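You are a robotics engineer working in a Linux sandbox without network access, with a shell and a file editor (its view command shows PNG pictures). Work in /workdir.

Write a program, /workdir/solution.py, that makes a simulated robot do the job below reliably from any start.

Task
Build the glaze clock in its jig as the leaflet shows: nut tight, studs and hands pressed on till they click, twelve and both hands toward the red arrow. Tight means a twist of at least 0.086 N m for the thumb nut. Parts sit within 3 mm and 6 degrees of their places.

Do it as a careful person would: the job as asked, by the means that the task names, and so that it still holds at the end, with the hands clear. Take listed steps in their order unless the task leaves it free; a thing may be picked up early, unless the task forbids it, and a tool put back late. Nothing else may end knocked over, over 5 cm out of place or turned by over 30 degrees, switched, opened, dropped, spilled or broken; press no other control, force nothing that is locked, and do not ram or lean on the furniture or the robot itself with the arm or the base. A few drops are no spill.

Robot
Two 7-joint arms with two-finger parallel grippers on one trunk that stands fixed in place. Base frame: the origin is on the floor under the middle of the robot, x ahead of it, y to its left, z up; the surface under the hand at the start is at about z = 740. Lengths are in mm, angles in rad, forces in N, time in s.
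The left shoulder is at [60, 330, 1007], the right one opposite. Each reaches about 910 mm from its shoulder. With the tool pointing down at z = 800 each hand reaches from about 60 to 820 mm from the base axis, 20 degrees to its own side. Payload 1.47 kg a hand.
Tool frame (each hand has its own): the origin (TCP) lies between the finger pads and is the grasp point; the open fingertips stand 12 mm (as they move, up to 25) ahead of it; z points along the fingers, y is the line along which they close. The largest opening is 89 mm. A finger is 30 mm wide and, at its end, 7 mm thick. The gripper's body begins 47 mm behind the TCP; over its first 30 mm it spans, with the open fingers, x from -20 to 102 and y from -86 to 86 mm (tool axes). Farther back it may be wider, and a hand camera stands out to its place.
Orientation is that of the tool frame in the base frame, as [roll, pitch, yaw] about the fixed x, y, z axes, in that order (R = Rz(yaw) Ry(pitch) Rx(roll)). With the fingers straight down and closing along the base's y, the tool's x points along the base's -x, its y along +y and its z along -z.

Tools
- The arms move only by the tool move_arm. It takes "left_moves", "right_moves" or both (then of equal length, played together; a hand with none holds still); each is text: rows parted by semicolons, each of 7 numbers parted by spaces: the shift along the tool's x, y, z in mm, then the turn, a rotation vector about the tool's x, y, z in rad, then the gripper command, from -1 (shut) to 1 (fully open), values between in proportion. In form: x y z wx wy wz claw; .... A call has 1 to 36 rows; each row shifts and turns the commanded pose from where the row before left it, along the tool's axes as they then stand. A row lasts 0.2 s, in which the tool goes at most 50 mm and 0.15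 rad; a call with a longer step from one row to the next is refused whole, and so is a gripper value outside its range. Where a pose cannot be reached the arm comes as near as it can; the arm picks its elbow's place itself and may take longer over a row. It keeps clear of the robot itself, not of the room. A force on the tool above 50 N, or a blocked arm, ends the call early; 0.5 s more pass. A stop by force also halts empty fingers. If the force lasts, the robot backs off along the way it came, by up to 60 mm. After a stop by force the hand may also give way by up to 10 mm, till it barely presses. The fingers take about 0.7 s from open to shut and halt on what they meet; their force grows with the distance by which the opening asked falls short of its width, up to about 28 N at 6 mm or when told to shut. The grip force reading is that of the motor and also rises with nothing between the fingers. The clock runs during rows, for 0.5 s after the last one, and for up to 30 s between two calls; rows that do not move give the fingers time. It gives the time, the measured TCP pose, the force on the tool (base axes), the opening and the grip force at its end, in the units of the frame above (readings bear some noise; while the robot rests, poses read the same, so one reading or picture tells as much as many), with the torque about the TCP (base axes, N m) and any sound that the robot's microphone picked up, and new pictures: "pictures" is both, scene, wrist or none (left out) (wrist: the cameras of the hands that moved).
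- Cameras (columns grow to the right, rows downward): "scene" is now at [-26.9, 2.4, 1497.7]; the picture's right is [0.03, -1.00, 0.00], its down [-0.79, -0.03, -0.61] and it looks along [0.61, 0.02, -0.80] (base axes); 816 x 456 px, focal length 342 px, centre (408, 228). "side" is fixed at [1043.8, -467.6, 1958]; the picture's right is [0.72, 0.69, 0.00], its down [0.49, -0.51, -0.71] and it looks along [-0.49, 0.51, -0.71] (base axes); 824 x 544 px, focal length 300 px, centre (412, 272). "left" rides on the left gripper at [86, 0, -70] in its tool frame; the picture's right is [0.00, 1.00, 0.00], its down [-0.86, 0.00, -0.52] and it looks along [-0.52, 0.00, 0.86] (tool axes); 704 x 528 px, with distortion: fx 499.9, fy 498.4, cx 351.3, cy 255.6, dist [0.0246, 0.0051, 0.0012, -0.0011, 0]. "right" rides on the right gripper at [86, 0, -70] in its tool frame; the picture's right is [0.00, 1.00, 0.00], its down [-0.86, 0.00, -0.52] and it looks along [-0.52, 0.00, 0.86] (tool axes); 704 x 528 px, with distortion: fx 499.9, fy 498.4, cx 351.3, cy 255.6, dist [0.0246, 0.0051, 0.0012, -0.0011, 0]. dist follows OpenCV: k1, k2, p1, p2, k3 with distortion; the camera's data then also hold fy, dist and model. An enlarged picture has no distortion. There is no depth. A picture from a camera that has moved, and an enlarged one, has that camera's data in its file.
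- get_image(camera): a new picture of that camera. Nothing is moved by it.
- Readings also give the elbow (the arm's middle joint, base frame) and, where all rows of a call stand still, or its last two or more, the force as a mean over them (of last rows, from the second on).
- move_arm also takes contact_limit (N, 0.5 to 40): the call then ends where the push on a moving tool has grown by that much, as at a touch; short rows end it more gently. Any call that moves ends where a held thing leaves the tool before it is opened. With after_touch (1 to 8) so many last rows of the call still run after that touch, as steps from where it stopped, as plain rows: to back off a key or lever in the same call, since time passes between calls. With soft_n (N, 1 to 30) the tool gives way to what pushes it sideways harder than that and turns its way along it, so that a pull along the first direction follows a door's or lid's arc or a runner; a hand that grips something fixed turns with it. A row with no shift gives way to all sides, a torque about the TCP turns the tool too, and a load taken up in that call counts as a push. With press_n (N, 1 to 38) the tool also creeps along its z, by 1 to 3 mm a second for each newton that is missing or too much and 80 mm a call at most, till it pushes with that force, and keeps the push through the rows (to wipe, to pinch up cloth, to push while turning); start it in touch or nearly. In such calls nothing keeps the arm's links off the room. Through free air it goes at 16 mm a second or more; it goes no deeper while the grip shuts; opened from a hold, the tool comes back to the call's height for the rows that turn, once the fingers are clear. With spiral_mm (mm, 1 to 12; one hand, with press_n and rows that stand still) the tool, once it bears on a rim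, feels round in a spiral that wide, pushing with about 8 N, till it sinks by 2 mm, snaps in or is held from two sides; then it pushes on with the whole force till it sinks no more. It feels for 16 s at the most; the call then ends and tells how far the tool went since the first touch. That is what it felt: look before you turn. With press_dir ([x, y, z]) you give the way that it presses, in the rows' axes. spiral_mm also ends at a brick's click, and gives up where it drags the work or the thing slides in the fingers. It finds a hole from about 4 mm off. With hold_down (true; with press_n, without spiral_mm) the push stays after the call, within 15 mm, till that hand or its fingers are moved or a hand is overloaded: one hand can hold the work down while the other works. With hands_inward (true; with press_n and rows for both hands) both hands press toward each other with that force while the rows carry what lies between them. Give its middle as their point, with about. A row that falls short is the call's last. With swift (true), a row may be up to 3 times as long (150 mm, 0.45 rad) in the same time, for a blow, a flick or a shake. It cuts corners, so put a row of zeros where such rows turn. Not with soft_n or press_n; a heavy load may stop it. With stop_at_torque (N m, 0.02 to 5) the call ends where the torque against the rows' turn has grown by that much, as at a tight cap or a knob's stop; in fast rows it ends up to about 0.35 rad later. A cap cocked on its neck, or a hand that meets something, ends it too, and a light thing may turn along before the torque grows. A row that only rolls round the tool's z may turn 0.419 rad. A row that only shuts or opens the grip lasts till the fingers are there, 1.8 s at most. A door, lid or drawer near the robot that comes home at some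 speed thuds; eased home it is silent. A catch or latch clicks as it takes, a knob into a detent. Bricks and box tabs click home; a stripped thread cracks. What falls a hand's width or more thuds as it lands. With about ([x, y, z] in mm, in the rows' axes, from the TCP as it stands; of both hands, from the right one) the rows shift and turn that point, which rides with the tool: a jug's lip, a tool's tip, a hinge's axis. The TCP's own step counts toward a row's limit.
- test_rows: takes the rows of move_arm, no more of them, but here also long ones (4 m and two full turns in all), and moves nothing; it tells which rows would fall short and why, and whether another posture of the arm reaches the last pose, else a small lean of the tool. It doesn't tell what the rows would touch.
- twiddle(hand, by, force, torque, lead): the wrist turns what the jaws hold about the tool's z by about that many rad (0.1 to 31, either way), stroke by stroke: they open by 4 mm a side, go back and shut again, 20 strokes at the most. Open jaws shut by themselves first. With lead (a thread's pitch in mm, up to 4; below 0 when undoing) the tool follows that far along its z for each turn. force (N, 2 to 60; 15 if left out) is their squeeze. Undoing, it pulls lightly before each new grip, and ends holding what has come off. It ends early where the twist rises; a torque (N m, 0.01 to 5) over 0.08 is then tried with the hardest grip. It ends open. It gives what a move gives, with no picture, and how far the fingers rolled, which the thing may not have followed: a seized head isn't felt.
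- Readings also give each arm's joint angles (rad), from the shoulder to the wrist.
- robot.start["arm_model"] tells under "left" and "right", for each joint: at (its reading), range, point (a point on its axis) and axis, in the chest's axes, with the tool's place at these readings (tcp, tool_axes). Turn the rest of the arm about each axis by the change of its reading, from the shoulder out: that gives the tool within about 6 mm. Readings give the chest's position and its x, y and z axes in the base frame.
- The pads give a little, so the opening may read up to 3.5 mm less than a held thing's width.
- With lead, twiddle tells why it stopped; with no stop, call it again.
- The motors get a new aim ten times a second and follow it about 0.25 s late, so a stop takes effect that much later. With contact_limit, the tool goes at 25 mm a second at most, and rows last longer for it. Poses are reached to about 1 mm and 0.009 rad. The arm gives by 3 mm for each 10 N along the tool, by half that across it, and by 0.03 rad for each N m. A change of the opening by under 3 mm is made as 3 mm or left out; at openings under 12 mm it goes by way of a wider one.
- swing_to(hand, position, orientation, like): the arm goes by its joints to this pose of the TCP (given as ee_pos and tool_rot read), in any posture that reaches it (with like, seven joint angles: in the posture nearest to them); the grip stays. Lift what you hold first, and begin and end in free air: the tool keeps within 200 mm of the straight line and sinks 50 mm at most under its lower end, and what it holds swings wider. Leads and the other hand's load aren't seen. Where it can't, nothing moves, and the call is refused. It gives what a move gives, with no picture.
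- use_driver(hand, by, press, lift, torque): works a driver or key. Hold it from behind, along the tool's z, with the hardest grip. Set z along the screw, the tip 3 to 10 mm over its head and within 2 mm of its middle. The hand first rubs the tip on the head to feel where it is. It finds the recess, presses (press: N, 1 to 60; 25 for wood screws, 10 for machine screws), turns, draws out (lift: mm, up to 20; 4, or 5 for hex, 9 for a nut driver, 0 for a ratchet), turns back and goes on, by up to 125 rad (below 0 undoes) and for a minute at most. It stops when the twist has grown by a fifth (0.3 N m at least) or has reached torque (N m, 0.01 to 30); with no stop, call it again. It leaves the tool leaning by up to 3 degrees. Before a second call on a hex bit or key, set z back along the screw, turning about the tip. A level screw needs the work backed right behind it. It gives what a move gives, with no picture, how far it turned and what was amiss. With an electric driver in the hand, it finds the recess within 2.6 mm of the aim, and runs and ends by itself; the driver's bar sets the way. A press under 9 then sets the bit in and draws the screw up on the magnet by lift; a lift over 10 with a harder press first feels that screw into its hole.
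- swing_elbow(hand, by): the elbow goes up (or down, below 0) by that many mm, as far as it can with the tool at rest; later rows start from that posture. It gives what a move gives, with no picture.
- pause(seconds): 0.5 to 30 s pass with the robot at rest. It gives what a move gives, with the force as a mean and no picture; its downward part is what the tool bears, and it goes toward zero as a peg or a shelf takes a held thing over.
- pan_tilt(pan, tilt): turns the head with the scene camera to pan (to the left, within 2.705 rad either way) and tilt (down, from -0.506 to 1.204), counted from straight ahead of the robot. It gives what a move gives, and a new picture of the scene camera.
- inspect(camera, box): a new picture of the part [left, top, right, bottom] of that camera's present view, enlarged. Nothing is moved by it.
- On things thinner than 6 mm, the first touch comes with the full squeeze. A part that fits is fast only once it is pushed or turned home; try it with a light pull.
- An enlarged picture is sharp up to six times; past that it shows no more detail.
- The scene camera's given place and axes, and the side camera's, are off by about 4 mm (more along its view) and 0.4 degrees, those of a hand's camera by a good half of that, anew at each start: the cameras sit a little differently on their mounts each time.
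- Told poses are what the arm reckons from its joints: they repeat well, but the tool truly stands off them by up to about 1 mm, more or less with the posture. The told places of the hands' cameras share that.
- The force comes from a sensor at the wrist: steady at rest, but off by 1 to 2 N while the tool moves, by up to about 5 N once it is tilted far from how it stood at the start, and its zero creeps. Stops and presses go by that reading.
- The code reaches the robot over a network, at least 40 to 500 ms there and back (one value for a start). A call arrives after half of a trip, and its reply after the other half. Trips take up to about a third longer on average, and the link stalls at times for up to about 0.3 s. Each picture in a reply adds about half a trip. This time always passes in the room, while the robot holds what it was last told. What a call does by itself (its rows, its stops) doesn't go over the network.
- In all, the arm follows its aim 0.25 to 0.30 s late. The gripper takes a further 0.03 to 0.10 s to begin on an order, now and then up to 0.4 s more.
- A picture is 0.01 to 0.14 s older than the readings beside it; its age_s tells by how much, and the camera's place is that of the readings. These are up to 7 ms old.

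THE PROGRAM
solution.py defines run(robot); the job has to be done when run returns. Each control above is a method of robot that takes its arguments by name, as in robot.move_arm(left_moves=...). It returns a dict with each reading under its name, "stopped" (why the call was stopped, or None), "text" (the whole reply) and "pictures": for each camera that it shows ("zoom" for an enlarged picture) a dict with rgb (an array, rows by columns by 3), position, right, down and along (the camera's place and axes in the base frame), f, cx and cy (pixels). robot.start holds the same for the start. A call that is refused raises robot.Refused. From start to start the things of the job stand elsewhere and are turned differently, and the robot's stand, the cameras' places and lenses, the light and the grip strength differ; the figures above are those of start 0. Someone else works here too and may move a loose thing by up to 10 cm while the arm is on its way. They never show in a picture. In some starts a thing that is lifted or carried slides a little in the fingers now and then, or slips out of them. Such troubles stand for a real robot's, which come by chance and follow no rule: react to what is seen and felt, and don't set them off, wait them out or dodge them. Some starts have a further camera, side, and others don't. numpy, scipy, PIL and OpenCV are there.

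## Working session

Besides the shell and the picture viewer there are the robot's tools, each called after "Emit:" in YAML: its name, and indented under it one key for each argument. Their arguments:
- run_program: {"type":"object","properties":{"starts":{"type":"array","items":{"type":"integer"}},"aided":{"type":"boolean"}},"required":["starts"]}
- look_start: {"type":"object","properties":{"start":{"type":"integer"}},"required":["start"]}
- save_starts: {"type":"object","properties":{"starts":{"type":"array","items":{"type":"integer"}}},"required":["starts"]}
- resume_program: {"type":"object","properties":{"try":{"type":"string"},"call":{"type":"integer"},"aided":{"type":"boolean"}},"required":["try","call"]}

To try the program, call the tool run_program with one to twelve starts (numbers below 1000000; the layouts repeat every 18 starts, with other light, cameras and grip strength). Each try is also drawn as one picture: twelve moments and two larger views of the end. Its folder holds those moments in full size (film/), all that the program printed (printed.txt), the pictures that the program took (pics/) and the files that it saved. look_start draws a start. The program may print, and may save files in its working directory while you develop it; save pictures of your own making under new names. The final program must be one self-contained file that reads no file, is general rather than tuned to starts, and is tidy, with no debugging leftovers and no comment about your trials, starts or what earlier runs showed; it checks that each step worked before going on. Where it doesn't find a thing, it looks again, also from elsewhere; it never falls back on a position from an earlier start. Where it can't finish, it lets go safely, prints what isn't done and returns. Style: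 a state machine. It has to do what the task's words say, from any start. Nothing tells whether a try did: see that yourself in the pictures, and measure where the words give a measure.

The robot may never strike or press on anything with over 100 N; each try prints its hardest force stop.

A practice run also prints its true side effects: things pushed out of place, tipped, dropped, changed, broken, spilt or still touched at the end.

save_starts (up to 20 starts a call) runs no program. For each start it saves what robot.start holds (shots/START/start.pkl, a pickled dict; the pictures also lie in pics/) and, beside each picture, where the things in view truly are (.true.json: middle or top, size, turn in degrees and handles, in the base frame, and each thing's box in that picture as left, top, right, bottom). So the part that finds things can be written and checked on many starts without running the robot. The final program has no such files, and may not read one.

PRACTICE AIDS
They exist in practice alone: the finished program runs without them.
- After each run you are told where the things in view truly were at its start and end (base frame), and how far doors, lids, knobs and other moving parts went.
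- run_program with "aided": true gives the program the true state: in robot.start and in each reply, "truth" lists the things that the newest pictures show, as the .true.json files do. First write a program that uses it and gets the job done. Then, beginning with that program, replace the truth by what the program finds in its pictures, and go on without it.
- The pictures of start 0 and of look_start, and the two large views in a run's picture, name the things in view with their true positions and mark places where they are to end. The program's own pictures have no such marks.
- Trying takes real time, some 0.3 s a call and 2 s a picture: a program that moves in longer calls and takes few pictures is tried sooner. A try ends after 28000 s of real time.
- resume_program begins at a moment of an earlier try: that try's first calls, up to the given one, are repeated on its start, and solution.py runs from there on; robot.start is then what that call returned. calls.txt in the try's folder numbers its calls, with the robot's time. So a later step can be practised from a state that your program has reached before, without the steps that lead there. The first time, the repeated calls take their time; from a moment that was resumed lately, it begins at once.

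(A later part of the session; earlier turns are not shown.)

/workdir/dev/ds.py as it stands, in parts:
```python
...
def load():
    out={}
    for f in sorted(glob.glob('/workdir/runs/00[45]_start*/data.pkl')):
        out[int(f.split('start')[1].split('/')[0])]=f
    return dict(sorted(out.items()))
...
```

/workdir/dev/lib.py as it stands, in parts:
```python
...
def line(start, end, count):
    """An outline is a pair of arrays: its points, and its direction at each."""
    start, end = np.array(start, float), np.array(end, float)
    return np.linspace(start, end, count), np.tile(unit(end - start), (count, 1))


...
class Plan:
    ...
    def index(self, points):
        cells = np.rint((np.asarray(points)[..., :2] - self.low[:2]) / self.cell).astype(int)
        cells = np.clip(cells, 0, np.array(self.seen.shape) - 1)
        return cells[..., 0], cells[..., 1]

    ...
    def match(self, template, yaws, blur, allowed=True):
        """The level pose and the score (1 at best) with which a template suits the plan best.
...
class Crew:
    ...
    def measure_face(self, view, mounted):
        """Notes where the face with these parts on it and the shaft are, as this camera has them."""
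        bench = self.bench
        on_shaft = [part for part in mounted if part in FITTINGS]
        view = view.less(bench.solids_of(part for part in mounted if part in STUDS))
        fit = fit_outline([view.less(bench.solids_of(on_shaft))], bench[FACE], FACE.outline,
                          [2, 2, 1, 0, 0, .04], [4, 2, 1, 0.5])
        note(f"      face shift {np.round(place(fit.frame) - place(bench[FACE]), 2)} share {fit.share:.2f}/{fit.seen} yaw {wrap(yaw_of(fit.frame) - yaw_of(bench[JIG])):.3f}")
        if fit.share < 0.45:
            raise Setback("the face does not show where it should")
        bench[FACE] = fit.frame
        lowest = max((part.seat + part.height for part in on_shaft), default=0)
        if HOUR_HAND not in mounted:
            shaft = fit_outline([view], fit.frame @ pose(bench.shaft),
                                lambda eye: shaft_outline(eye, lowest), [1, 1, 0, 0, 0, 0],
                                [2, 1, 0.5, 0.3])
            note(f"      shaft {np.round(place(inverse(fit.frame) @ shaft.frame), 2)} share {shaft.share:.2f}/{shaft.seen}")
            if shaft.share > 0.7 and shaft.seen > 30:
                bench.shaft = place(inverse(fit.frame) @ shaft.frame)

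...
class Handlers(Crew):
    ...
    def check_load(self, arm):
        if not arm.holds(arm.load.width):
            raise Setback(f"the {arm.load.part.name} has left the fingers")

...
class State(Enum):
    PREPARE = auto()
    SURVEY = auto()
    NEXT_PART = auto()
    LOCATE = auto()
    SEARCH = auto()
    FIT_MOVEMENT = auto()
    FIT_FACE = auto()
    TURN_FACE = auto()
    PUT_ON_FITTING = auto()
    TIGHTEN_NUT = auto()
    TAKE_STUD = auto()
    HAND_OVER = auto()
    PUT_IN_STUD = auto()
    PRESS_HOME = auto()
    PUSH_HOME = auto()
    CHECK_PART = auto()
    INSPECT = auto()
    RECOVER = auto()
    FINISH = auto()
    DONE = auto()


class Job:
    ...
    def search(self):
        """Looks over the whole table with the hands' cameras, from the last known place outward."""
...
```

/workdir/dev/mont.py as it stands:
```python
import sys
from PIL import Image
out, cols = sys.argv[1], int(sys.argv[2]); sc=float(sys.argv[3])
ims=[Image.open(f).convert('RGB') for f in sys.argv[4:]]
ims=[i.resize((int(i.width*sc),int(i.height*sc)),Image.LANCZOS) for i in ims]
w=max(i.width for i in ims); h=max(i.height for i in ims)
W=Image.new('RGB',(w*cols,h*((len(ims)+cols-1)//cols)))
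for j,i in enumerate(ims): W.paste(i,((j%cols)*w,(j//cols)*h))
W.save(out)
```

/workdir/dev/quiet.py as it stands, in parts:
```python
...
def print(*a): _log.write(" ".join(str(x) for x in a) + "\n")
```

```bash
cd /workdir; cat > dev/sum.py <<'E'
"""Short digest of run logs: python dev/sum.py 009"""
import sys, glob, re
for d in sorted(glob.glob(f'/workdir/runs/{sys.argv[1]}_*')):
    L=open(d+'/log.txt').read().split('\n'); state=''; out=[]; t=''
    states=[l for l in L if l.startswith('== ')]
    for i,l in enumerate(L):
        if l.startswith('== '): state=l[3:]
        m=re.match(r'\s+(\d+\.\d) [lr] ',l)
        if m: t=m.group(1)
        if l.startswith('!!'): out.append(f'  L{i+1} t{t} {state}: {l[3:110]}')
        if l.startswith('== ') and l.split()[1] in ('SEARCH','PUSH_HOME','TURN_FACE'): out.append(f'  L{i+1} t{t} {state}')
        if 'Traceback' in l or 'Error' in l: out.append(f'  L{i+1} {l[:150]}')
        if 'heard' in l and 'snap' not in l: out.append(f'  L{i+1} t{t} {state}: {l[l.index("heard"):][:60]}')
        if 'left the' in l and not l.startswith('!!'): out.append(f'  L{i+1} t{t} {state}: {l[-90:]}')
    yaws=[float(l.split()[-1]) for l in L if 'face shift' in l]
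    rubs=sum("'press_n': 5" in l for l in L)
    fin=[l.strip()[4:] for l in L if l.strip().startswith('yaw ')]
    print(d[14:], f't={t} shifts={sum("TAKE_STUD" in s for s in states)-sum("HAND_OVER" in s for s in states)} rubs={rubs} faceyaw={yaws[:1]}..{yaws[-1:]} hands={fin}')
    print('\n'.join(out[:int(sys.argv[2]) if len(sys.argv)>2 else 14])) if out else None
E
python dev/sum.py 009 22; ls runs/009_start36/film | tail -4
```

```text
009_start36 t=1176.4 shifts=5 rubs=3 faceyaw=[-0.001]..[0.011] hands=['-0.011', '0.012']
  L78 t46.4 FIT_MOVEMENT movement: the movement does not sit in the jig
  L111 t72.0 FIT_MOVEMENT movement: the movement does not sit in the jig
009_start37 t=1445.0 shifts=18 rubs=6 faceyaw=[-0.003]..[0.025] hands=['-0.003', '0.002']
009_start38 t=790.6 shifts=14 rubs=2 faceyaw=[0.002]..[0.011] hands=[]
  L468 t614.2 TAKE_STUD green stud: the right arm was stopped in row 1 (right hand): the arm was blocked (forearm on something outside); the co
  L490 t631.3 TAKE_STUD green stud: the right arm fell short of its goal
  L512 t648.7 TAKE_STUD green stud: the right arm fell short of its goal
  L536 t668.3 TAKE_STUD green stud: the right arm fell short of its goal
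  L558 t685.8 TAKE_STUD green stud: the right arm fell short of its goal
  L580 t703.2 TAKE_STUD green stud: the right arm fell short of its goal
  L604 t722.5 TAKE_STUD green stud: the right arm fell short of its goal
  L628 t742.5 TAKE_STUD green stud: the right arm fell short of its goal
  L650 t759.8 TAKE_STUD green stud: the right arm fell short of its goal
  L672 t776.8 TAKE_STUD green stud: the right arm fell short of its goal
009_start44 t=1277.2 shifts=10 rubs=1 faceyaw=[0.001]..[-0.031] hands=['-0.016', '0.014']
  L890 t1029.8 PRESS_HOME tan stud: heard: pop
  L1090 t1228.6 PUSH_HOME hour hand
08_672s.png
09_924s.png
10_1028s.png
11_1176s.png
```

View /workdir/runs/009_start36/film.png

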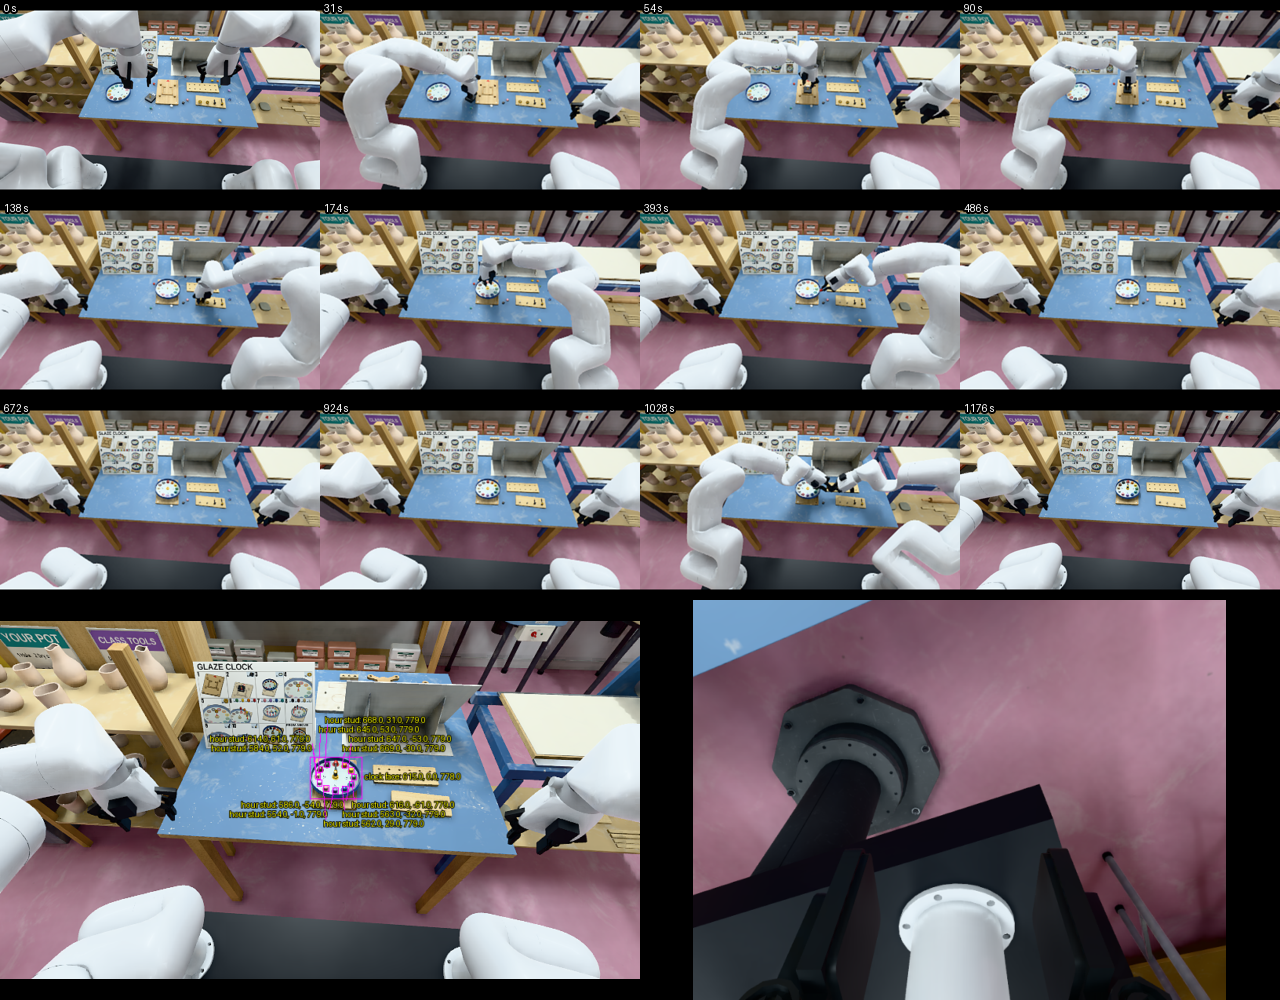

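```bash
cd /workdir && S='s/stopped in row.*the force on the tool changed.*/STOP/'; sed -n 70,78p runs/009_start36/log.txt | cut -c1-150 | sed "$S"; grep seated_mov runs/009_*/log.txt | cut -c1-100; echo; sed -n 448,472p runs/009_start38/log.txt | cut -c1-260| sed "$S"; echo; sed -n 836,900p runs/009_start44/log.txt | cut -c1-150| sed "$S" | grep -v " r move"
```

```text
   38.2 l move3 {'press_n': 5} p[615.5, 0.1, 800.7] w7.6 F[-0.1, -3.3, 2.5] q3=0.253 
      seat miss [-0.09 -1.2   3.98]
      seat miss [-0.09 -1.2   3.98]
   39.6 l move1  p[615.4, 0.1, 800.7] w24.4 F[-0.3, -0.2, -0.1] q3=0.253 
   41.3 l move1  p[615.3, 2.0, 841.7] w24.4 F[0.0, 0.0, 0.0] q3=0.26 
   43.5 l move1  p[615.3, 1.8, 877.6] w88.8 F[-0.1, -0.3, -0.1] q3=0.267 
   46.4 l move11  p[615.3, 2.2, 877.2] w88.8 F[0.1, 0.2, 0.1] q3=0.517 
n007_seated_movement share 0.83/213 at [616.   -1.7 752.2]
!! the movement does not sit in the jig
runs/009_start36/log.txt:n007_seated_movement share 0.83/213 at [616.   -1.7 752.2]
runs/009_start36/log.txt:n011_seated_movement share 0.83/213 at [615.7  -2.  752.6]
runs/009_start36/log.txt:n015_seated_movement share 0.70/213 at [ 6.147e+02 -2.000e-01  7.521e+02]
runs/009_start37/log.txt:n007_seated_movement share 0.67/214 at [666.   98.4 750.3]
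runs/009_start38/log.txt:n007_seated_movement share 0.72/211 at [464.8  50.8 751.9]
runs/009_start44/log.txt:n007_seated_movement share 0.70/213 at [663.6  99.7 751.7]

   599.0 r move8 {'contact_limit': 3} p[558.8, -370.9, 771.8] w15.1 F[0.3, 0.3, 0.3] q3=-0.913 STOP
   600.3 r move1  p[558.7, -370.9, 771.7] w24.0 F[0.1, 0.5, -0.4] q3=-0.913 
   601.3 r move1  p[558.9, -370.7, 817.5] w24.0 F[0.1, -0.2, 0.3] q3=-1.002 
== NEXT_PART green stud
== LOCATE green stud
   603.4 r move5  p[534.6, -366.7, 829.0] w88.8 F[0.3, 0.6, -0.2] q3=-1.087 
      saw green stud [ 576.1 -369.   748. ] axis [-1.   -0.   -0.03] merit 0.96 score 1.51
n043_located_green_stud at [ 576.1 -369.   748. ]
== TAKE_STUD green stud
      grip cost 0.8 -> 37.2 room -4.0 right slide 0.0 width 15.9 gap 9 lean 0.00 roll 0.08
      grip cost 0.9 -> 0.9 room 7.0 right slide 0.0 width 17.9 gap 9 lean 0.00 roll -0.18
   606.9 r move9  p[569.3, -368.5, 796.3] w54.8 F[-0.1, -0.1, -0.1] q3=-1.077 
n044_take_green_stud share 0.86/73 at [ 576.1 -368.7  748. ]
      moved by [0.03 0.36 0.  ]
   608.7 r move1  p[569.2, -368.4, 796.4] w26.7 F[0.1, -0.1, -0.3] q3=-1.077 
   609.8 r move1  p[572.6, -368.9, 793.0] w26.7 F[-0.1, 0.0, -0.1] q3=-1.072 the right forearm leant on something, up to 19 N
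   610.8 r move1  p[572.8, -368.9, 792.9] w26.7 F[-0.1, 0.0, -0.1] q3=-1.073 the right forearm leant on something, up to 20 N
   611.8 r move1  p[572.8, -369.2, 792.7] w26.7 F[-0.2, -0.2, -0.1] q3=-1.073 the right forearm leant on something, up to 32 N | hardest press of base, trunk or arm so far: 32 N
   612.8 r move1  p[572.9, -369.2, 792.7] w26.7 F[-0.3, -0.3, -0.1] q3=-1.072 the right forearm leant on something, up to 33 N | hardest press of base, trunk or arm so far: 33 N
   614.2 r move1  p[573.5, -369.5, 792.9] w26.7 F[-0.4, 0.0, 0.2] q3=-1.075 the right forearm leant on something, up to 52 N | hardest press of base, trunk or arm so far: 52 N | stopped in row 1 (right hand): the arm was blocked (forearm on something outside);
!! the right arm was stopped in row 1 (right hand): the arm was blocked (forearm on something outside); the commanded pose is now the measured one
== RECOVER green stud
   615.4 l move1  p[300.1, 420.4, 959.8] w56.4 F[-0.5, -0.2, 0.7] q3=-0.005 the right forearm leant on something, up to 5 N | hardest press of base, trunk or arm so far: 52 N
   616.4 l move1  p[299.7, 420.1, 999.5] w56.4 F[-0.6, -0.8, 0.6] q3=-0.007 the right forearm leant on something, up to 6 N | hardest press of base, trunk or arm so far: 52 N
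   617.6 r move1  p[573.7, -369.5, 792.7] w32.7 F[-0.1, 0.4, -0.4] q3=-1.075 the right forearm leant on something, up to 6 N | hardest press of base, trunk or arm so far: 52 N

== NEXT_PART tan stud
== LOCATE tan stud
      saw tan stud [ 720.2 -318.4  748. ] axis [-0.78 -0.62 -0.03] merit 0.95 score 1.56
      saw brown stud [ 780.6 -246.4  748. ] axis [-0.99 -0.1  -0.03] merit 0.42 score 0.52
n081_located_tan_stud at [ 720.2 -318.4  748. ]
== TAKE_STUD tan stud
      grip cost -6.0 -> -6.0 room 7.3 right slide 3.6 width 6.8 gap 5 lean 0.00 roll 0.64
n082_take_tan_stud share 0.90/72 at [ 720.8 -318.   748. ]
      moved by [0.62 0.39 0.  ]
== HAND_OVER tan stud
   1005.1 l move12  p[640.1, 40.2, 895.8] w44.0 F[-0.7, 1.1, -0.1] q3=-0.489 
   1005.9 l move1  p[640.3, 39.8, 897.0] w44.0 F[-0.8, 1.0, -0.5] q3=-0.489 
   1006.7 l move1  p[640.3, 40.9, 897.0] w44.0 F[-0.7, 1.2, -0.4] q3=-0.485 
   1007.9 l move3  p[640.9, 4.7, 862.7] w44.0 F[-1.2, 1.2, -0.4] q3=-0.435 
n083_offered_tan_stud share 0.98/57 at [635.2 -35.8 822.6]
      offer change [-0.34 -0.95  1.26] [-0.043 -0.006  0.   ]
   1009.4 l move1  p[639.8, -4.2, 851.1] w28.0 F[-0.7, 1.0, -0.3] q3=-0.407 
   1011.0 l move5 {'contact_limit': 5.0} p[640.1, -15.9, 841.7] w28.0 F[-0.7, 0.9, -0.5] q3=-0.391 
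   1012.0 l move1  p[639.9, -14.6, 841.6] w15.1 F[-1.1, 1.0, -0.5] q3=-0.391 
   1014.0 l move2  p[639.8, 3.6, 858.1] w15.1 F[-0.9, 1.0, -0.6] q3=-0.44 
== PUT_IN_STUD tan stud
   1023.3 l move20  p[666.4, 154.8, 821.3] w15.1 F[-0.4, 1.2, 0.3] q3=-0.6 
n084_held_tan_stud share 0.91/34 at [666.5 159.1 792.3]
      held change [0.73 0.24 0.96] [ 0.    -0.002 -0.   ]
      face shift [ 0.47  0.82 -0.36] share 0.87/110 yaw -0.031
      shaft [-0.21  0.08  0.  ] share 1.00/30
   1024.3 l move1  p[666.6, 156.4, 811.7] w15.1 F[-0.5, 1.3, 0.4] q3=-0.593 
   1025.9 l move4 {'contact_limit': 3} p[666.9, 156.0, 804.5] w15.1 F[-0.2, 0.8, 0.9] q3=-0.585 stopped in row 4 (left hand): the force on the tool ch
      seat miss [-0.2  -0.5   1.88]
== PRESS_HOME tan stud
   1027.1 l move3 {'press_n': 12} p[667.1, 156.1, 804.1] w15.1 F[-1.9, 0.8, 10.8] q3=-0.579 
      seat miss [ 0.19 -0.45  1.47]
   1028.3 l move3 {'press_n': 17} p[666.8, 155.9, 802.7] w15.1 F[-3.2, 1.4, 16.6] q3=-0.578 heard: snap
      seat miss [-0.06 -0.65  0.07]
   1029.8 l move1  p[667.9, 155.8, 803.3] w21.6 F[1.6, 1.5, 1.5] q3=-0.574 heard: pop
   1031.3 l move1  p[664.7, 156.9, 835.2] w22.1 F[-0.5, 1.3, 0.1] q3=-0.585 
== CHECK_PART tan stud
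   1032.7 l move1  p[666.3, 155.9, 852.5] w50.1 F[-0.6, 1.2, 0.1] q3=-0.592 
      face shift [-0.19 -0.55  0.1 ] share 0.84/116 yaw -0.031
      shaft [-0.17 -0.05  0.  ] share 0.92/25
n085_check_tan_stud share 0.89/56 at [666.6 159.9 774.4]
      sits [-0.27 -0.23  0.65] 0.000
== NEXT_PART tan stud
== LOCATE brown stud
   1037.2 l move15  p[301.3, 420.7, 961.6] w50.1 F[-0.7, 1.3, 0.2] q3=-0.593 
```

```bash
cd /workdir && ls runs/009_start38/film; sed -n 473,492p runs/009_start38/log.txt | cut -c1-170; sed -n 428,447p runs/009_start38/log.txt | cut -c1-150; python - <<'E'
import glob,re,numpy as np
for d in sorted(glob.glob('runs/009_*')):
    L=open(d+'/log.txt').read().split('\n'); out=[]
    for i,l in enumerate(L):
        if l.startswith('== CHECK_PART') and 'stud' in l:
            F=lambda s:np.array(eval(re.search(r'F(\[.*?\])',s).group(1)))
            out.append('%.1f'%np.linalg.norm(F(L[i-2])-F(L[i-1])))
    print(d,out)
E
```

```text
00_0s.png
01_20s.png
02_45s.png
03_76s.png
04_104s.png
05_130s.png
06_167s.png
07_317s.png
08_398s.png
09_536s.png
10_662s.png
11_791s.png
   618.6 r move1  p[572.3, -369.6, 830.9] w32.7 F[-0.6, -0.4, -0.8] q3=-1.117 the right forearm leant on something, up to 5 N | hardest press of base, trunk or arm so far
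== NEXT_PART green stud
== LOCATE green stud
   621.1 r move8  p[538.3, -366.1, 827.9] w88.8 F[-0.1, 0.4, -0.4] q3=-1.127 hardest press of base, trunk or arm so far: 52 N
      saw green stud [ 576.1 -369.3  748. ] axis [-1.    0.   -0.03] merit 0.96 score 1.53
n045_located_green_stud at [ 576.1 -369.3  748. ]
== TAKE_STUD green stud
      grip cost 0.8 -> 37.2 room -4.0 right slide 0.0 width 15.9 gap 9 lean 0.00 roll 0.08
      grip cost 0.9 -> 4.9 room 7.0 right slide 0.0 width 17.9 gap 9 lean 0.00 roll -0.19
      grip cost 1.3 -> 1.3 room 7.1 right slide 0.0 width 20.7 gap 9 lean 0.00 roll -1.49
   625.1 r move19  p[510.0, -367.7, 824.5] w58.1 F[0.4, 0.1, -0.4] q3=-1.669 right hand out of reach, approached as far as the arm can: row 12 (row 12: joint 7 at its end
   626.2 r move1  p[510.3, -367.8, 824.7] w57.5 F[0.1, 0.4, -0.1] q3=-1.669 hardest press of base, trunk or arm so far: 52 N
   627.2 r move5  p[510.3, -367.8, 824.7] w57.5 F[0.1, 0.3, -0.4] q3=-1.669 right hand out of reach, approached as far as the arm can: row 1 (row 1: joint 7 at its end (1
   628.2 r move1  p[510.3, -367.8, 824.7] w57.5 F[0.1, 0.4, -0.2] q3=-1.669 hardest press of base, trunk or arm so far: 52 N
   629.3 r move5  p[510.3, -367.8, 824.7] w57.5 F[0.1, 0.2, -0.3] q3=-1.669 right hand out of reach, approached as far as the arm can: row 1 (row 1: joint 7 at its end (1
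   630.3 r move1  p[510.3, -367.8, 824.7] w57.5 F[0.3, 0.2, -0.2] q3=-1.669 hardest press of base, trunk or arm so far: 52 N
   631.3 r move5  p[510.3, -367.8, 824.7] w57.5 F[0.2, 0.5, -0.2] q3=-1.669 right hand out of reach, approached as far as the arm can: row 1 (row 1: joint 7 at its end (1
!! the right arm fell short of its goal
== RECOVER green stud
   632.5 l move1  p[299.9, 420.0, 999.6] w62.4 F[-0.8, -0.2, 0.9] q3=-0.007 hardest press of base, trunk or arm so far: 52 N
== NEXT_PART yellow stud
== LOCATE green stud
   570.7 l move11  p[298.9, 419.3, 961.9] w50.5 F[-0.9, -0.5, 0.8] q3=-2.641 
   571.7 l move1  p[299.3, 419.2, 962.1] w50.5 F[-0.6, -0.9, 0.7] q3=-2.635 
   572.8 l move1  p[300.0, 419.9, 959.7] w50.5 F[-0.9, -0.4, 0.7] q3=-2.641 
   577.2 l swin  p[299.9, 420.3, 959.6] w50.5 F[-0.8, -0.7, 0.8] q3=-0.003 
   580.8 r move9  p[569.4, -295.5, 818.6] w88.8 F[-0.2, 0.1, 0.2] q3=-0.199 
      saw green stud [ 624.5 -293.6  748. ] axis [-0.95 -0.31 -0.03] merit 0.93 score 1.55
      saw blue stud [ 562.9 -233.3  751. ] axis [ 0.89 -0.28 -0.34] merit 0.77 score 1.22
n041_located_green_stud at [ 624.5 -293.6  748. ]
== TAKE_STUD green stud
      grip cost 4.4 -> 24.4 room -1.7 right slide 0.0 width 17.9 gap 9 lean 0.75 roll -0.01
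   585.7 r move7  p[610.8, -294.9, 828.0] w54.8 F[-0.2, 0.0, -0.8] q3=-0.916 
n042_take_green_stud share 0.89/71 at [ 624.5 -293.2  748. ]
      moved by [0.01 0.48 0.  ]
   587.5 r move1  p[610.9, -294.9, 828.4] w26.7 F[0.1, -0.1, -0.5] q3=-0.918 
   588.8 r move2  p[611.2, -295.4, 791.1] w26.7 F[0.1, 0.5, 0.2] q3=-0.874 
   591.0 r move7 {'contact_limit': 5.0} p[612.0, -294.9, 771.0] w26.7 F[-0.1, 0.4, 0.0] q3=-0.845 
   592.2 r move1  p[611.8, -295.0, 771.4] w15.7 F[-0.6, -0.2, 1.0] q3=-0.846 
   596.4 r move16  p[559.6, -370.8, 792.8] w15.1 F[0.4, 0.6, -0.1] q3=-0.965 
runs/009_start36 ['0.6', '1.9', '2.4', '2.3', '2.0', '2.3', '1.8', '2.7', '2.3', '2.3', '1.8', '0.8']
runs/009_start37 ['2.1', '2.4', '2.5', '2.3', '2.3', '3.2', '2.5', '2.2', '2.1', '2.0', '2.9', '0.9']
runs/009_start38 ['0.5', '2.7', '2.9']
runs/009_start44 ['0.4', '2.2', '2.0', '2.0', '2.3', '2.9', '1.5', '2.5', '0.9', '2.5', '2.2', '0.2']
```

```bash
cd /workdir && python dev/mont.py /tmp/m.png 2 0.9 runs/009_start38/film/10_662s.png shots/2/pics/000_side.png 2>/dev/null || python dev/mont.py /tmp/m.png 1 1 runs/009_start38/film/10_662s.png; ls shots/2/pics shots/3/pics | head -30
```

```text
shots/2/pics:
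000_left.json
000_left.png
000_left.true.json
000_right.json
000_right.png
000_right.true.json
000_scene.json
000_scene.png
000_scene.true.json
000_side.json
000_side.png
000_side.true.json

shots/3/pics:
000_left.json
000_left.png
000_left.true.json
000_right.json
000_right.png
000_right.true.json
000_scene.json
000_scene.png
000_scene.true.json
000_side.json
000_side.png
000_side.true.json
```

View /tmp/m.png

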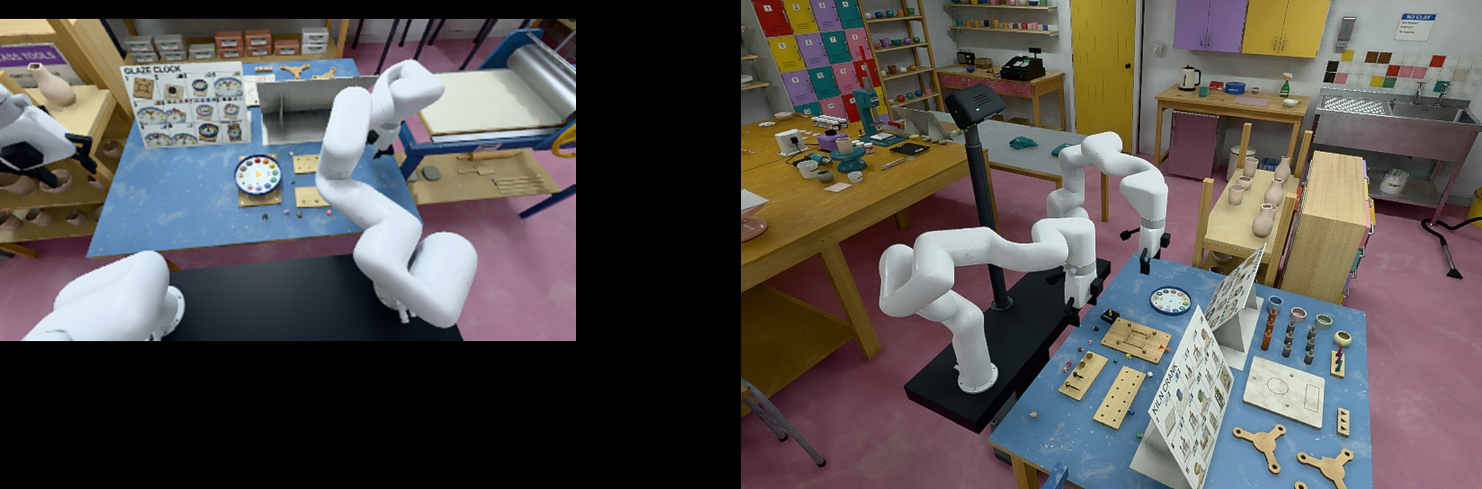

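```bash
cd /workdir && python - <<'E'
import cv2,numpy as np
a=cv2.imread('shots/2/pics/000_scene.png'); b=cv2.imread('shots/2/pics/000_side.png')
def z(im,x0,y0,x1,y1,k):
    c=cv2.resize(im[y0:y1,x0:x1],None,fx=k,fy=k,interpolation=cv2.INTER_CUBIC)
    for x in range((x0//20+1)*20,x1,20): cv2.line(c,((x-x0)*k,0),((x-x0)*k,8),(0,0,255),1); cv2.putText(c,str(x),((x-x0)*k-10,20),0,.35,(0,0,255))
    for y in range((y0//20+1)*20,y1,20): cv2.line(c,(0,(y-y0)*k),(8,(y-y0)*k),(0,0,255),1); cv2.putText(c,str(y),(10,(y-y0)*k+4),0,.35,(0,0,255))
    return c
A=z(a,200,80,640,240,2); B=z(b,410,260,610,530,2)
H=max(A.shape[0],B.shape[0]); pad=lambda m:np.vstack([m,np.zeros((H-m.shape[0],m.shape[1],3),np.uint8)])
cv2.imwrite('/tmp/m.png',np.hstack([pad(A),pad(B)]))
E
```

```text
(no output)
```

View /tmp/m.png

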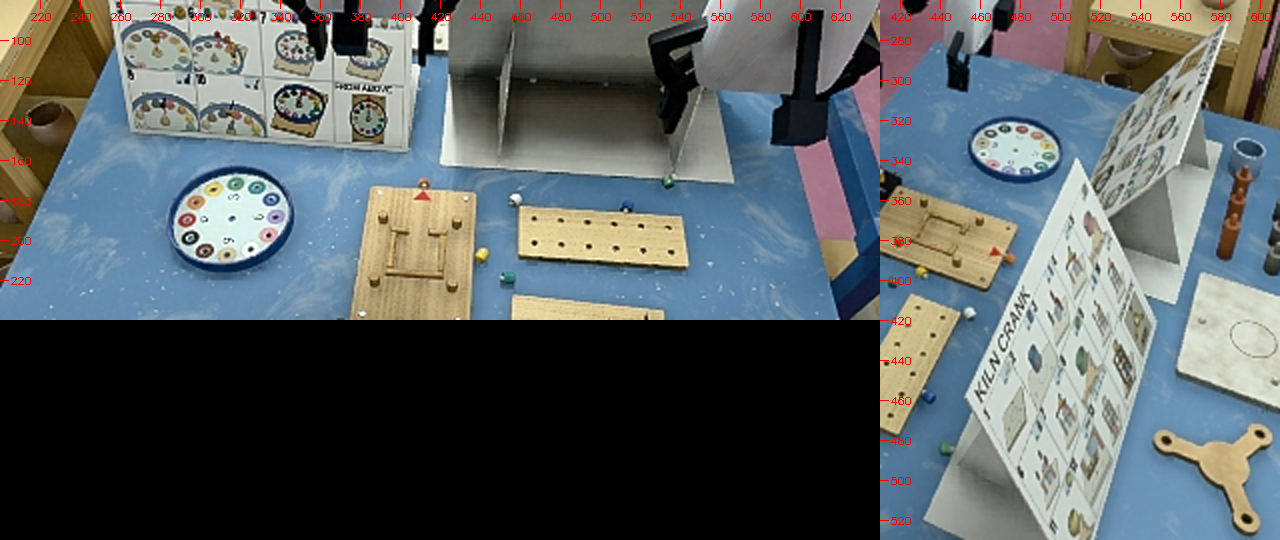

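```bash
cd /workdir && python - <<'E'
import json,numpy as np
np.set_printoptions(precision=0,suppress=True)
def cam(n):
    d=json.load(open(f'shots/2/pics/000_{n}.json')); return d
def ray(d,u,v): return np.array(d['along'])+np.array(d['right'])*(u-d['cx'])/d['f']+np.array(d['down'])*(v-d['cy'])/d['f']
def on(d,u,v,z=740): r=ray(d,u,v); p=np.array(d['position']); return p+r*(z-p[2])/r[2]
sc,sd=cam('scene'),cam('side')
L,R,B=on(sc,420,162),on(sc,566,171),on(sd,548,418)
print(L,R,B,on(sd,432,520))
n=(R-L)/np.linalg.norm(R-L)
for px,P in (((508.5,339),L),((456,459),R)):
    r=ray(sd,*px); p=np.array(sd['position']); t=((P-p)@n)/(r@n); print(p+t*r)
L,R=on(sc,265,145),on(sc,404,155); print('clock leaflet',L,R)
n=(R-L)/np.linalg.norm(R-L)
r=ray(sd,582,272); p=np.array(sd['position']); print(p+r*((L-p)@n)/(r@n))
import pickle
s=pickle.load(open('shots/2/start.pkl','rb')); m=s['arm_model']['right']
print(np.array(m['point']),np.array(m['tcp']),np.round(m['axis'],2).tolist(),m['at'],m['range'])
E
```

```text
[649.  32. 740.] [ 652. -396.  740.] [811.  48. 740.] [ 623. -386.  740.]
[ 664.   32. 1006.]
[ 674. -396. 1020.]
clock leaflet [675. 513. 740.] [672.  82. 740.]
[792. 512. 986.]
[[  60. -330.    0.]
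 [  60. -330.    0.]
 [  25. -494.  240.]
 [  67. -472.  262.]
 [ 349. -271.  317.]
 [ 349. -271.  317.]
 [ 407. -221.  220.]] [ 407. -221.   71.] [[0.0, 0.0, 1.0], [-0.98, 0.21, 0.0], [-0.12, -0.56, 0.82], [-0.58, 0.71, 0.4], [0.76, 0.65, -0.04], [-0.65, 0.76, 0.0], [-0.0, 0.0, -1.0]] [1.35856, -0.61139, -0.76952, 2.08584, -0.40911, 1.52437, -2.43107] [[-3.05433, 3.05433], [-2.02458, 2.05949], [-3.05433, 3.05433], [-0.05236, 3.15905], [-3.05433, 3.05433], [-1.65806, 3.10669], [-3.05433, 3.05433]]
```

```bash
cd /workdir && python - <<'E'
import glob,re,numpy as np
for d in ('runs/009_start36','runs/009_start44'):
    L=open(d+'/log.txt').read().split('\n'); h=0
    F=lambda s:np.array(eval(re.search(r'F(\[.*?\])',s).group(1))); P=lambda s:np.array(eval(re.search(r' p(\[.*?\])',s).group(1))); W=lambda s:float(re.search(r' w([\d.]+)',s).group(1))
    for i,l in enumerate(L):
        if l.startswith('== CHECK_PART') and 'stud' in l:
            a=-h*np.pi/6; t=np.array([-np.sin(a),np.cos(a),0]); r=np.array([np.cos(a),np.sin(a),0])  # t points to the previous stud
            f=F(L[i-2])-F(L[i-1]); s=P(L[i-2])-P(L[i-4]); 
            j=max(k for k in range(i) if 'contact_limit' in L[k]); f0=F(L[j])-F(L[i-1])
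            print(h,'open: Ft %.1f Fr %.1f Fz %.1f  shift t %.1f z %.1f  w %.1f ztool %.1f | touch Ft %.1f Fz %.1f z %.1f'%(f@t,f@r,f[2],s@t,s[2],W(L[i-2]),P(L[i-2])[2],f0@t,f0[2],P(L[j])[2])); h+=1
E
```

```text
0 open: Ft -0.3 Fr 0.2 Fz -0.5  shift t 0.1 z -0.2  w 22.5 ztool 802.4 | touch Ft 0.0 Fz 0.3 z 803.9
1 open: Ft -1.9 Fr 0.1 Fz -0.3  shift t -0.9 z 0.0  w 22.1 ztool 802.2 | touch Ft 0.0 Fz 1.1 z 804.0
2 open: Ft -2.3 Fr 0.8 Fz 0.0  shift t -0.6 z -0.2  w 22.1 ztool 802.0 | touch Ft 0.1 Fz 0.8 z 803.9
3 open: Ft -2.2 Fr -0.2 Fz 0.8  shift t -0.5 z -0.3  w 22.1 ztool 802.2 | touch Ft -0.5 Fz 1.1 z 804.2
4 open: Ft -2.0 Fr -0.2 Fz 0.0  shift t -0.4 z -0.2  w 22.1 ztool 801.6 | touch Ft -0.1 Fz 0.4 z 803.4
5 open: Ft -2.3 Fr -0.3 Fz -0.3  shift t -0.8 z -0.2  w 22.1 ztool 802.4 | touch Ft 0.2 Fz 0.8 z 804.3
6 open: Ft -1.8 Fr -0.2 Fz -0.1  shift t -0.7 z -0.1  w 22.1 ztool 802.0 | touch Ft 0.3 Fz 0.7 z 803.6
7 open: Ft -2.4 Fr 1.1 Fz 0.5  shift t -0.7 z 0.0  w 22.1 ztool 802.5 | touch Ft 0.2 Fz 0.1 z 804.0
8 open: Ft -1.7 Fr 1.1 Fz 1.1  shift t -0.4 z 0.4  w 22.1 ztool 803.7 | touch Ft 0.2 Fz 0.4 z 804.8
9 open: Ft -1.2 Fr 1.1 Fz 1.6  shift t -0.5 z 0.0  w 22.1 ztool 803.8 | touch Ft 0.4 Fz 0.9 z 805.2
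10 open: Ft -1.8 Fr -0.3 Fz 0.0  shift t -0.4 z 0.1  w 22.1 ztool 802.2 | touch Ft -0.2 Fz 0.5 z 803.5
11 open: Ft 0.1 Fr -0.6 Fz -0.5  shift t -0.1 z -0.1  w 21.6 ztool 802.0 | touch Ft -0.4 Fz -0.6 z 804.9
0 open: Ft 0.1 Fr -0.3 Fz -0.2  shift t 0.1 z 0.0  w 22.4 ztool 802.1 | touch Ft 0.0 Fz 0.1 z 803.5
1 open: Ft -1.9 Fr -1.0 Fz 0.4  shift t -0.5 z -0.2  w 22.1 ztool 801.9 | touch Ft 0.1 Fz 0.4 z 803.3
2 open: Ft -1.9 Fr 0.4 Fz -0.3  shift t -0.9 z -0.2  w 21.6 ztool 802.1 | touch Ft -0.1 Fz 0.3 z 803.9
3 open: Ft -2.0 Fr 0.1 Fz 0.3  shift t 0.1 z -0.1  w 22.1 ztool 801.6 | touch Ft 0.1 Fz 0.8 z 803.4
4 open: Ft -2.2 Fr -0.4 Fz 0.6  shift t -0.4 z 0.1  w 22.1 ztool 802.4 | touch Ft -0.4 Fz 0.8 z 803.7
5 open: Ft -2.3 Fr 1.0 Fz 1.4  shift t -0.3 z -0.4  w 22.1 ztool 802.6 | touch Ft -0.4 Fz 1.3 z 804.3
6 open: Ft -1.2 Fr 0.4 Fz 0.8  shift t -0.4 z 0.1  w 22.1 ztool 803.8 | touch Ft -0.3 Fz 1.4 z 804.8
7 open: Ft -2.2 Fr 0.9 Fz 0.4  shift t -1.5 z 0.1  w 22.1 ztool 801.2 | touch Ft -0.1 Fz 0.6 z 802.7
8 open: Ft -0.6 Fr 0.3 Fz 0.6  shift t -0.1 z 0.1  w 22.1 ztool 804.2 | touch Ft 0.1 Fz 0.9 z 805.8
9 open: Ft -2.1 Fr 0.2 Fz 1.4  shift t -1.1 z 0.6  w 21.6 ztool 803.3 | touch Ft -0.3 Fz 0.8 z 804.5
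10 open: Ft -2.1 Fr -0.3 Fz 0.6  shift t -0.4 z 0.1  w 21.6 ztool 803.2 | touch Ft -0.0 Fz 1.1 z 804.3
11 open: Ft -0.1 Fr -0.0 Fz 0.2  shift t 0.1 z -0.1  w 21.6 ztool 802.2 | touch Ft 0.0 Fz 0.6 z 803.9
```

```bash
cd /workdir && S='s/stopped in row.*the force on the tool.*/STOP/'; grep -A22 "PUT_IN_STUD white" runs/009_start44/log.txt | cut -c1-130| sed "$S" | grep -v " r \|shaft"; grep -h "sits" runs/009_start44/log.txt | cut -c7-40 | tr '\n' ' '; echo; grep -h "held change" runs/009_start44/log.txt | cut -c18-70 | sed -n 5,16p; sed -n 1068,1112p runs/009_start44/log.txt | cut -c1-130| sed "$S"
```

```text
== PUT_IN_STUD white stud
   948.0 l move15  p[638.2, 148.5, 820.9] w15.1 F[-0.5, 1.3, 0.2] q3=-0.354 
n077_held_white_stud share 0.82/33 at [635.3 152.7 791.2]
      held change [-0.04  0.65  1.73] [ 0.    -0.013 -0.   ]
      face shift [-0.31 -0.08  0.09] share 0.89/118 yaw -0.029
   949.0 l move1  p[638.3, 149.2, 813.9] w15.1 F[-0.5, 1.2, 0.1] q3=-0.346 
   950.6 l move4 {'contact_limit': 3} p[638.9, 149.0, 805.8] w15.1 F[-0.5, 1.2, 0.8] q3=-0.339 stopped in row 4 (left hand): the f
      seat miss [0.5  0.1  2.05]
== PRESS_HOME white stud
   951.8 l move3 {'press_n': 12} p[639.2, 149.0, 805.0] w15.1 F[-3.8, 2.6, 13.3] q3=-0.337 
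      seat miss [0.88 0.06 1.23]
   953.0 l move3 {'press_n': 17} p[639.0, 148.8, 804.1] w15.1 F[-4.1, 2.0, 16.8] q3=-0.335 heard: snap
      seat miss [ 0.76 -0.16  0.32]
   954.4 l move1  p[639.0, 149.1, 804.2] w22.1 F[-0.1, 1.9, 0.5] q3=-0.333 
   955.4 l move1  p[636.1, 149.0, 837.6] w22.1 F[-0.5, 1.3, -0.1] q3=-0.342 
== CHECK_PART white stud
   956.2 l move1  p[639.1, 149.0, 853.6] w50.1 F[-0.6, 1.3, -0.2] q3=-0.346 
      face shift [0.   0.06 0.05] share 0.80/125 yaw -0.031
n078_check_white_stud share 0.80/56 at [635.9 152.6 774.7]
      sits [ 0.09 -0.23  0.69] 0.000
sits [-0.15  0.53 -0.81] 0.000 sits [ 0.13 -0.05  0.55] 0.000 sits [ 0.05 -0.02  0.28] -0.000 sits [ 0.01 -0.09  0.24] 0.000 sits [-0.03  0.05 -0.  ] 0.000 sits [ 0.05 -0.06  0.49] -0.000 sits [0.15 0.19 0.44] 0.000 sits [0.24 0.32 1.1 ] -0.000 sits [0.09 0.03 0.87] -0.000 sits [-0.02 -0.04  0.46] -0.000 sits [ 0.09 -0.23  0.69] 0.000 sits [-0.27 -0.23  0.65] 0.000 sits [0.12 0.12 0.49] 0.000 sits [0.21 0.12 0.73] -0.000 sits [ 0.33 -0.05  2.61] -0.011 sits [0.27 0.02 2.45] -0.015 sits [-0.07 -0.06  1.07] 0.003 
 [-1.02  0.55  0.51] [-0.     0.001  0.   ]
 [ 0.32  0.88 -0.39] [-0.     0.009  0.   ]
 [1.33 0.75 0.18] [ 0.    -0.005  0.   ]
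 [-0.17  0.55 -0.11] [ 0.    -0.013 -0.   ]
 [-0.42 -0.1   0.62] [ 0.     0.004 -0.   ]
 [-0.98  0.14  0.7 ] [ 0.     0.008 -0.   ]
 [-1.02 -0.28  2.  ] [-0.    -0.024  0.   ]
 [ 1.16  0.75 -0.56] [0.    0.006 0.   ]
 [-0.04  0.65  1.73] [ 0.    -0.013 -0.   ]
 [0.73 0.24 0.96] [ 0.    -0.002 -0.   ]
 [-0.62  0.61  0.21] [-0.     0.004  0.   ]
 [-0.42 -0.09  0.02] [ 0.    -0.002 -0.   ]
n102_held_hour_hand share 0.94/53 at [665.5  99.6 813.7]
      held change [ 0.31 -0.29  0.41] [-0.    -0.013 -0.018]
      face shift [ 0.26  0.8  -0.59] share 0.88/138 yaw -0.032
      shaft [0.32 0.65 0.  ] share 0.00/0
   1219.9 l move1  p[664.6, 99.8, 831.5] w13.2 F[-0.3, 1.6, 0.8] q3=-0.023 
   1221.8 l move8 {'contact_limit': 3} p[664.9, 100.0, 819.4] w13.2 F[-0.7, 1.5, 0.3] q3=-0.023 stopped in row 6 (left hand): the 
      seat miss [ 0.06 -0.28  7.96]
   1223.0 l move3 {'press_n': 5} p[664.9, 100.3, 814.2] w13.2 F[-1.0, 1.5, 1.8] q3=-0.021 
      seat miss [0.06 0.02 2.76]
      seat miss [0.06 0.02 2.76]
== PRESS_HOME hour hand
   1224.2 l move3 {'press_n': 12} p[664.9, 100.3, 813.9] w13.2 F[-4.9, 2.5, 12.0] q3=-0.021 
      seat miss [0.09 0.03 2.46]
   1225.4 l move3 {'press_n': 17} p[664.6, 100.1, 812.9] w13.2 F[-6.6, 3.3, 17.5] q3=-0.021 heard: snap
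      seat miss [-0.13 -0.23  1.46]
   1226.8 l move1  p[665.0, 100.0, 812.8] w23.2 F[-0.3, 1.2, 0.7] q3=-0.021 
   1227.8 l move1  p[663.0, 100.6, 846.0] w23.2 F[-0.3, 1.6, 0.6] q3=-0.019 
== CHECK_PART hour hand
   1228.6 l move1  p[664.6, 100.8, 861.9] w50.4 F[-0.6, 1.7, 0.1] q3=-0.023 
      face shift [-0.37 -0.96  0.36] share 0.87/171 yaw -0.032
n103_check_hour_hand share 0.94/65 at [665.5  99.5 787.6]
      sits [ 0.33 -0.05  2.61] -0.011
== PUSH_HOME hour hand
   1230.1 l move1  p[665.2, 100.4, 847.5] w0.0 F[-0.3, 1.7, 0.6] q3=-0.021 
   1231.0 l move1  p[665.4, 99.6, 831.2] w0.0 F[-0.7, 1.5, 1.4] q3=-0.019 
   1231.8 l move1  p[665.5, 99.3, 829.4] w0.0 F[-0.6, 1.7, 0.6] q3=-0.017 
   1232.6 l move1  p[665.5, 99.3, 829.3] w0.0 F[-0.7, 1.7, 0.6] q3=-0.017 
   1234.0 l move5 {'contact_limit': 3} p[665.2, 100.1, 825.9] w0.0 F[-0.8, 1.7, 1.4] q3=-0.016 stopped in row 4 (left hand): the f
      top at 8.7
      top at 8.7
   1234.8 l move1  p[664.1, 100.2, 868.0] w0.0 F[-0.5, 1.8, -0.4] q3=-0.016 
== CHECK_PART hour hand
   1235.7 l move1  p[665.0, 99.8, 865.2] w50.1 F[-0.5, 1.7, 0.3] q3=-0.021 
   1236.5 l move1  p[664.9, 99.7, 865.2] w50.1 F[-0.4, 1.7, 0.4] q3=-0.021 
   1237.4 l move1  p[665.0, 99.8, 863.1] w50.1 F[-0.3, 1.7, 0.3] q3=-0.016 
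      face shift [-0.14 -0.09 -0.29] share 0.90/169 yaw -0.031
n104_check_hour_hand share 0.92/65 at [665.3  99.5 787.1]
      sits [0.27 0.02 2.45] -0.015
== NEXT_PART hour hand
== LOCATE minute hand
   1241.1 l move11  p[300.3, 418.9, 960.3] w50.1 F[-0.4, 1.9, 0.4] q3=-0.278 
   1244.1 r move8  p[508.5, -207.6, 837.5] w88.8 F[0.0, -0.9, -0.7] q3=0.417 
n105_located_minute_hand at [ 546.1 -198.2  758. ]
== PUT_ON_FITTING minute hand
      grip cost 2.0 -> 2.1 room 4.4 left slide 0.0 width 13.0 gap 10.0 lean 0.10 roll 0.85
```

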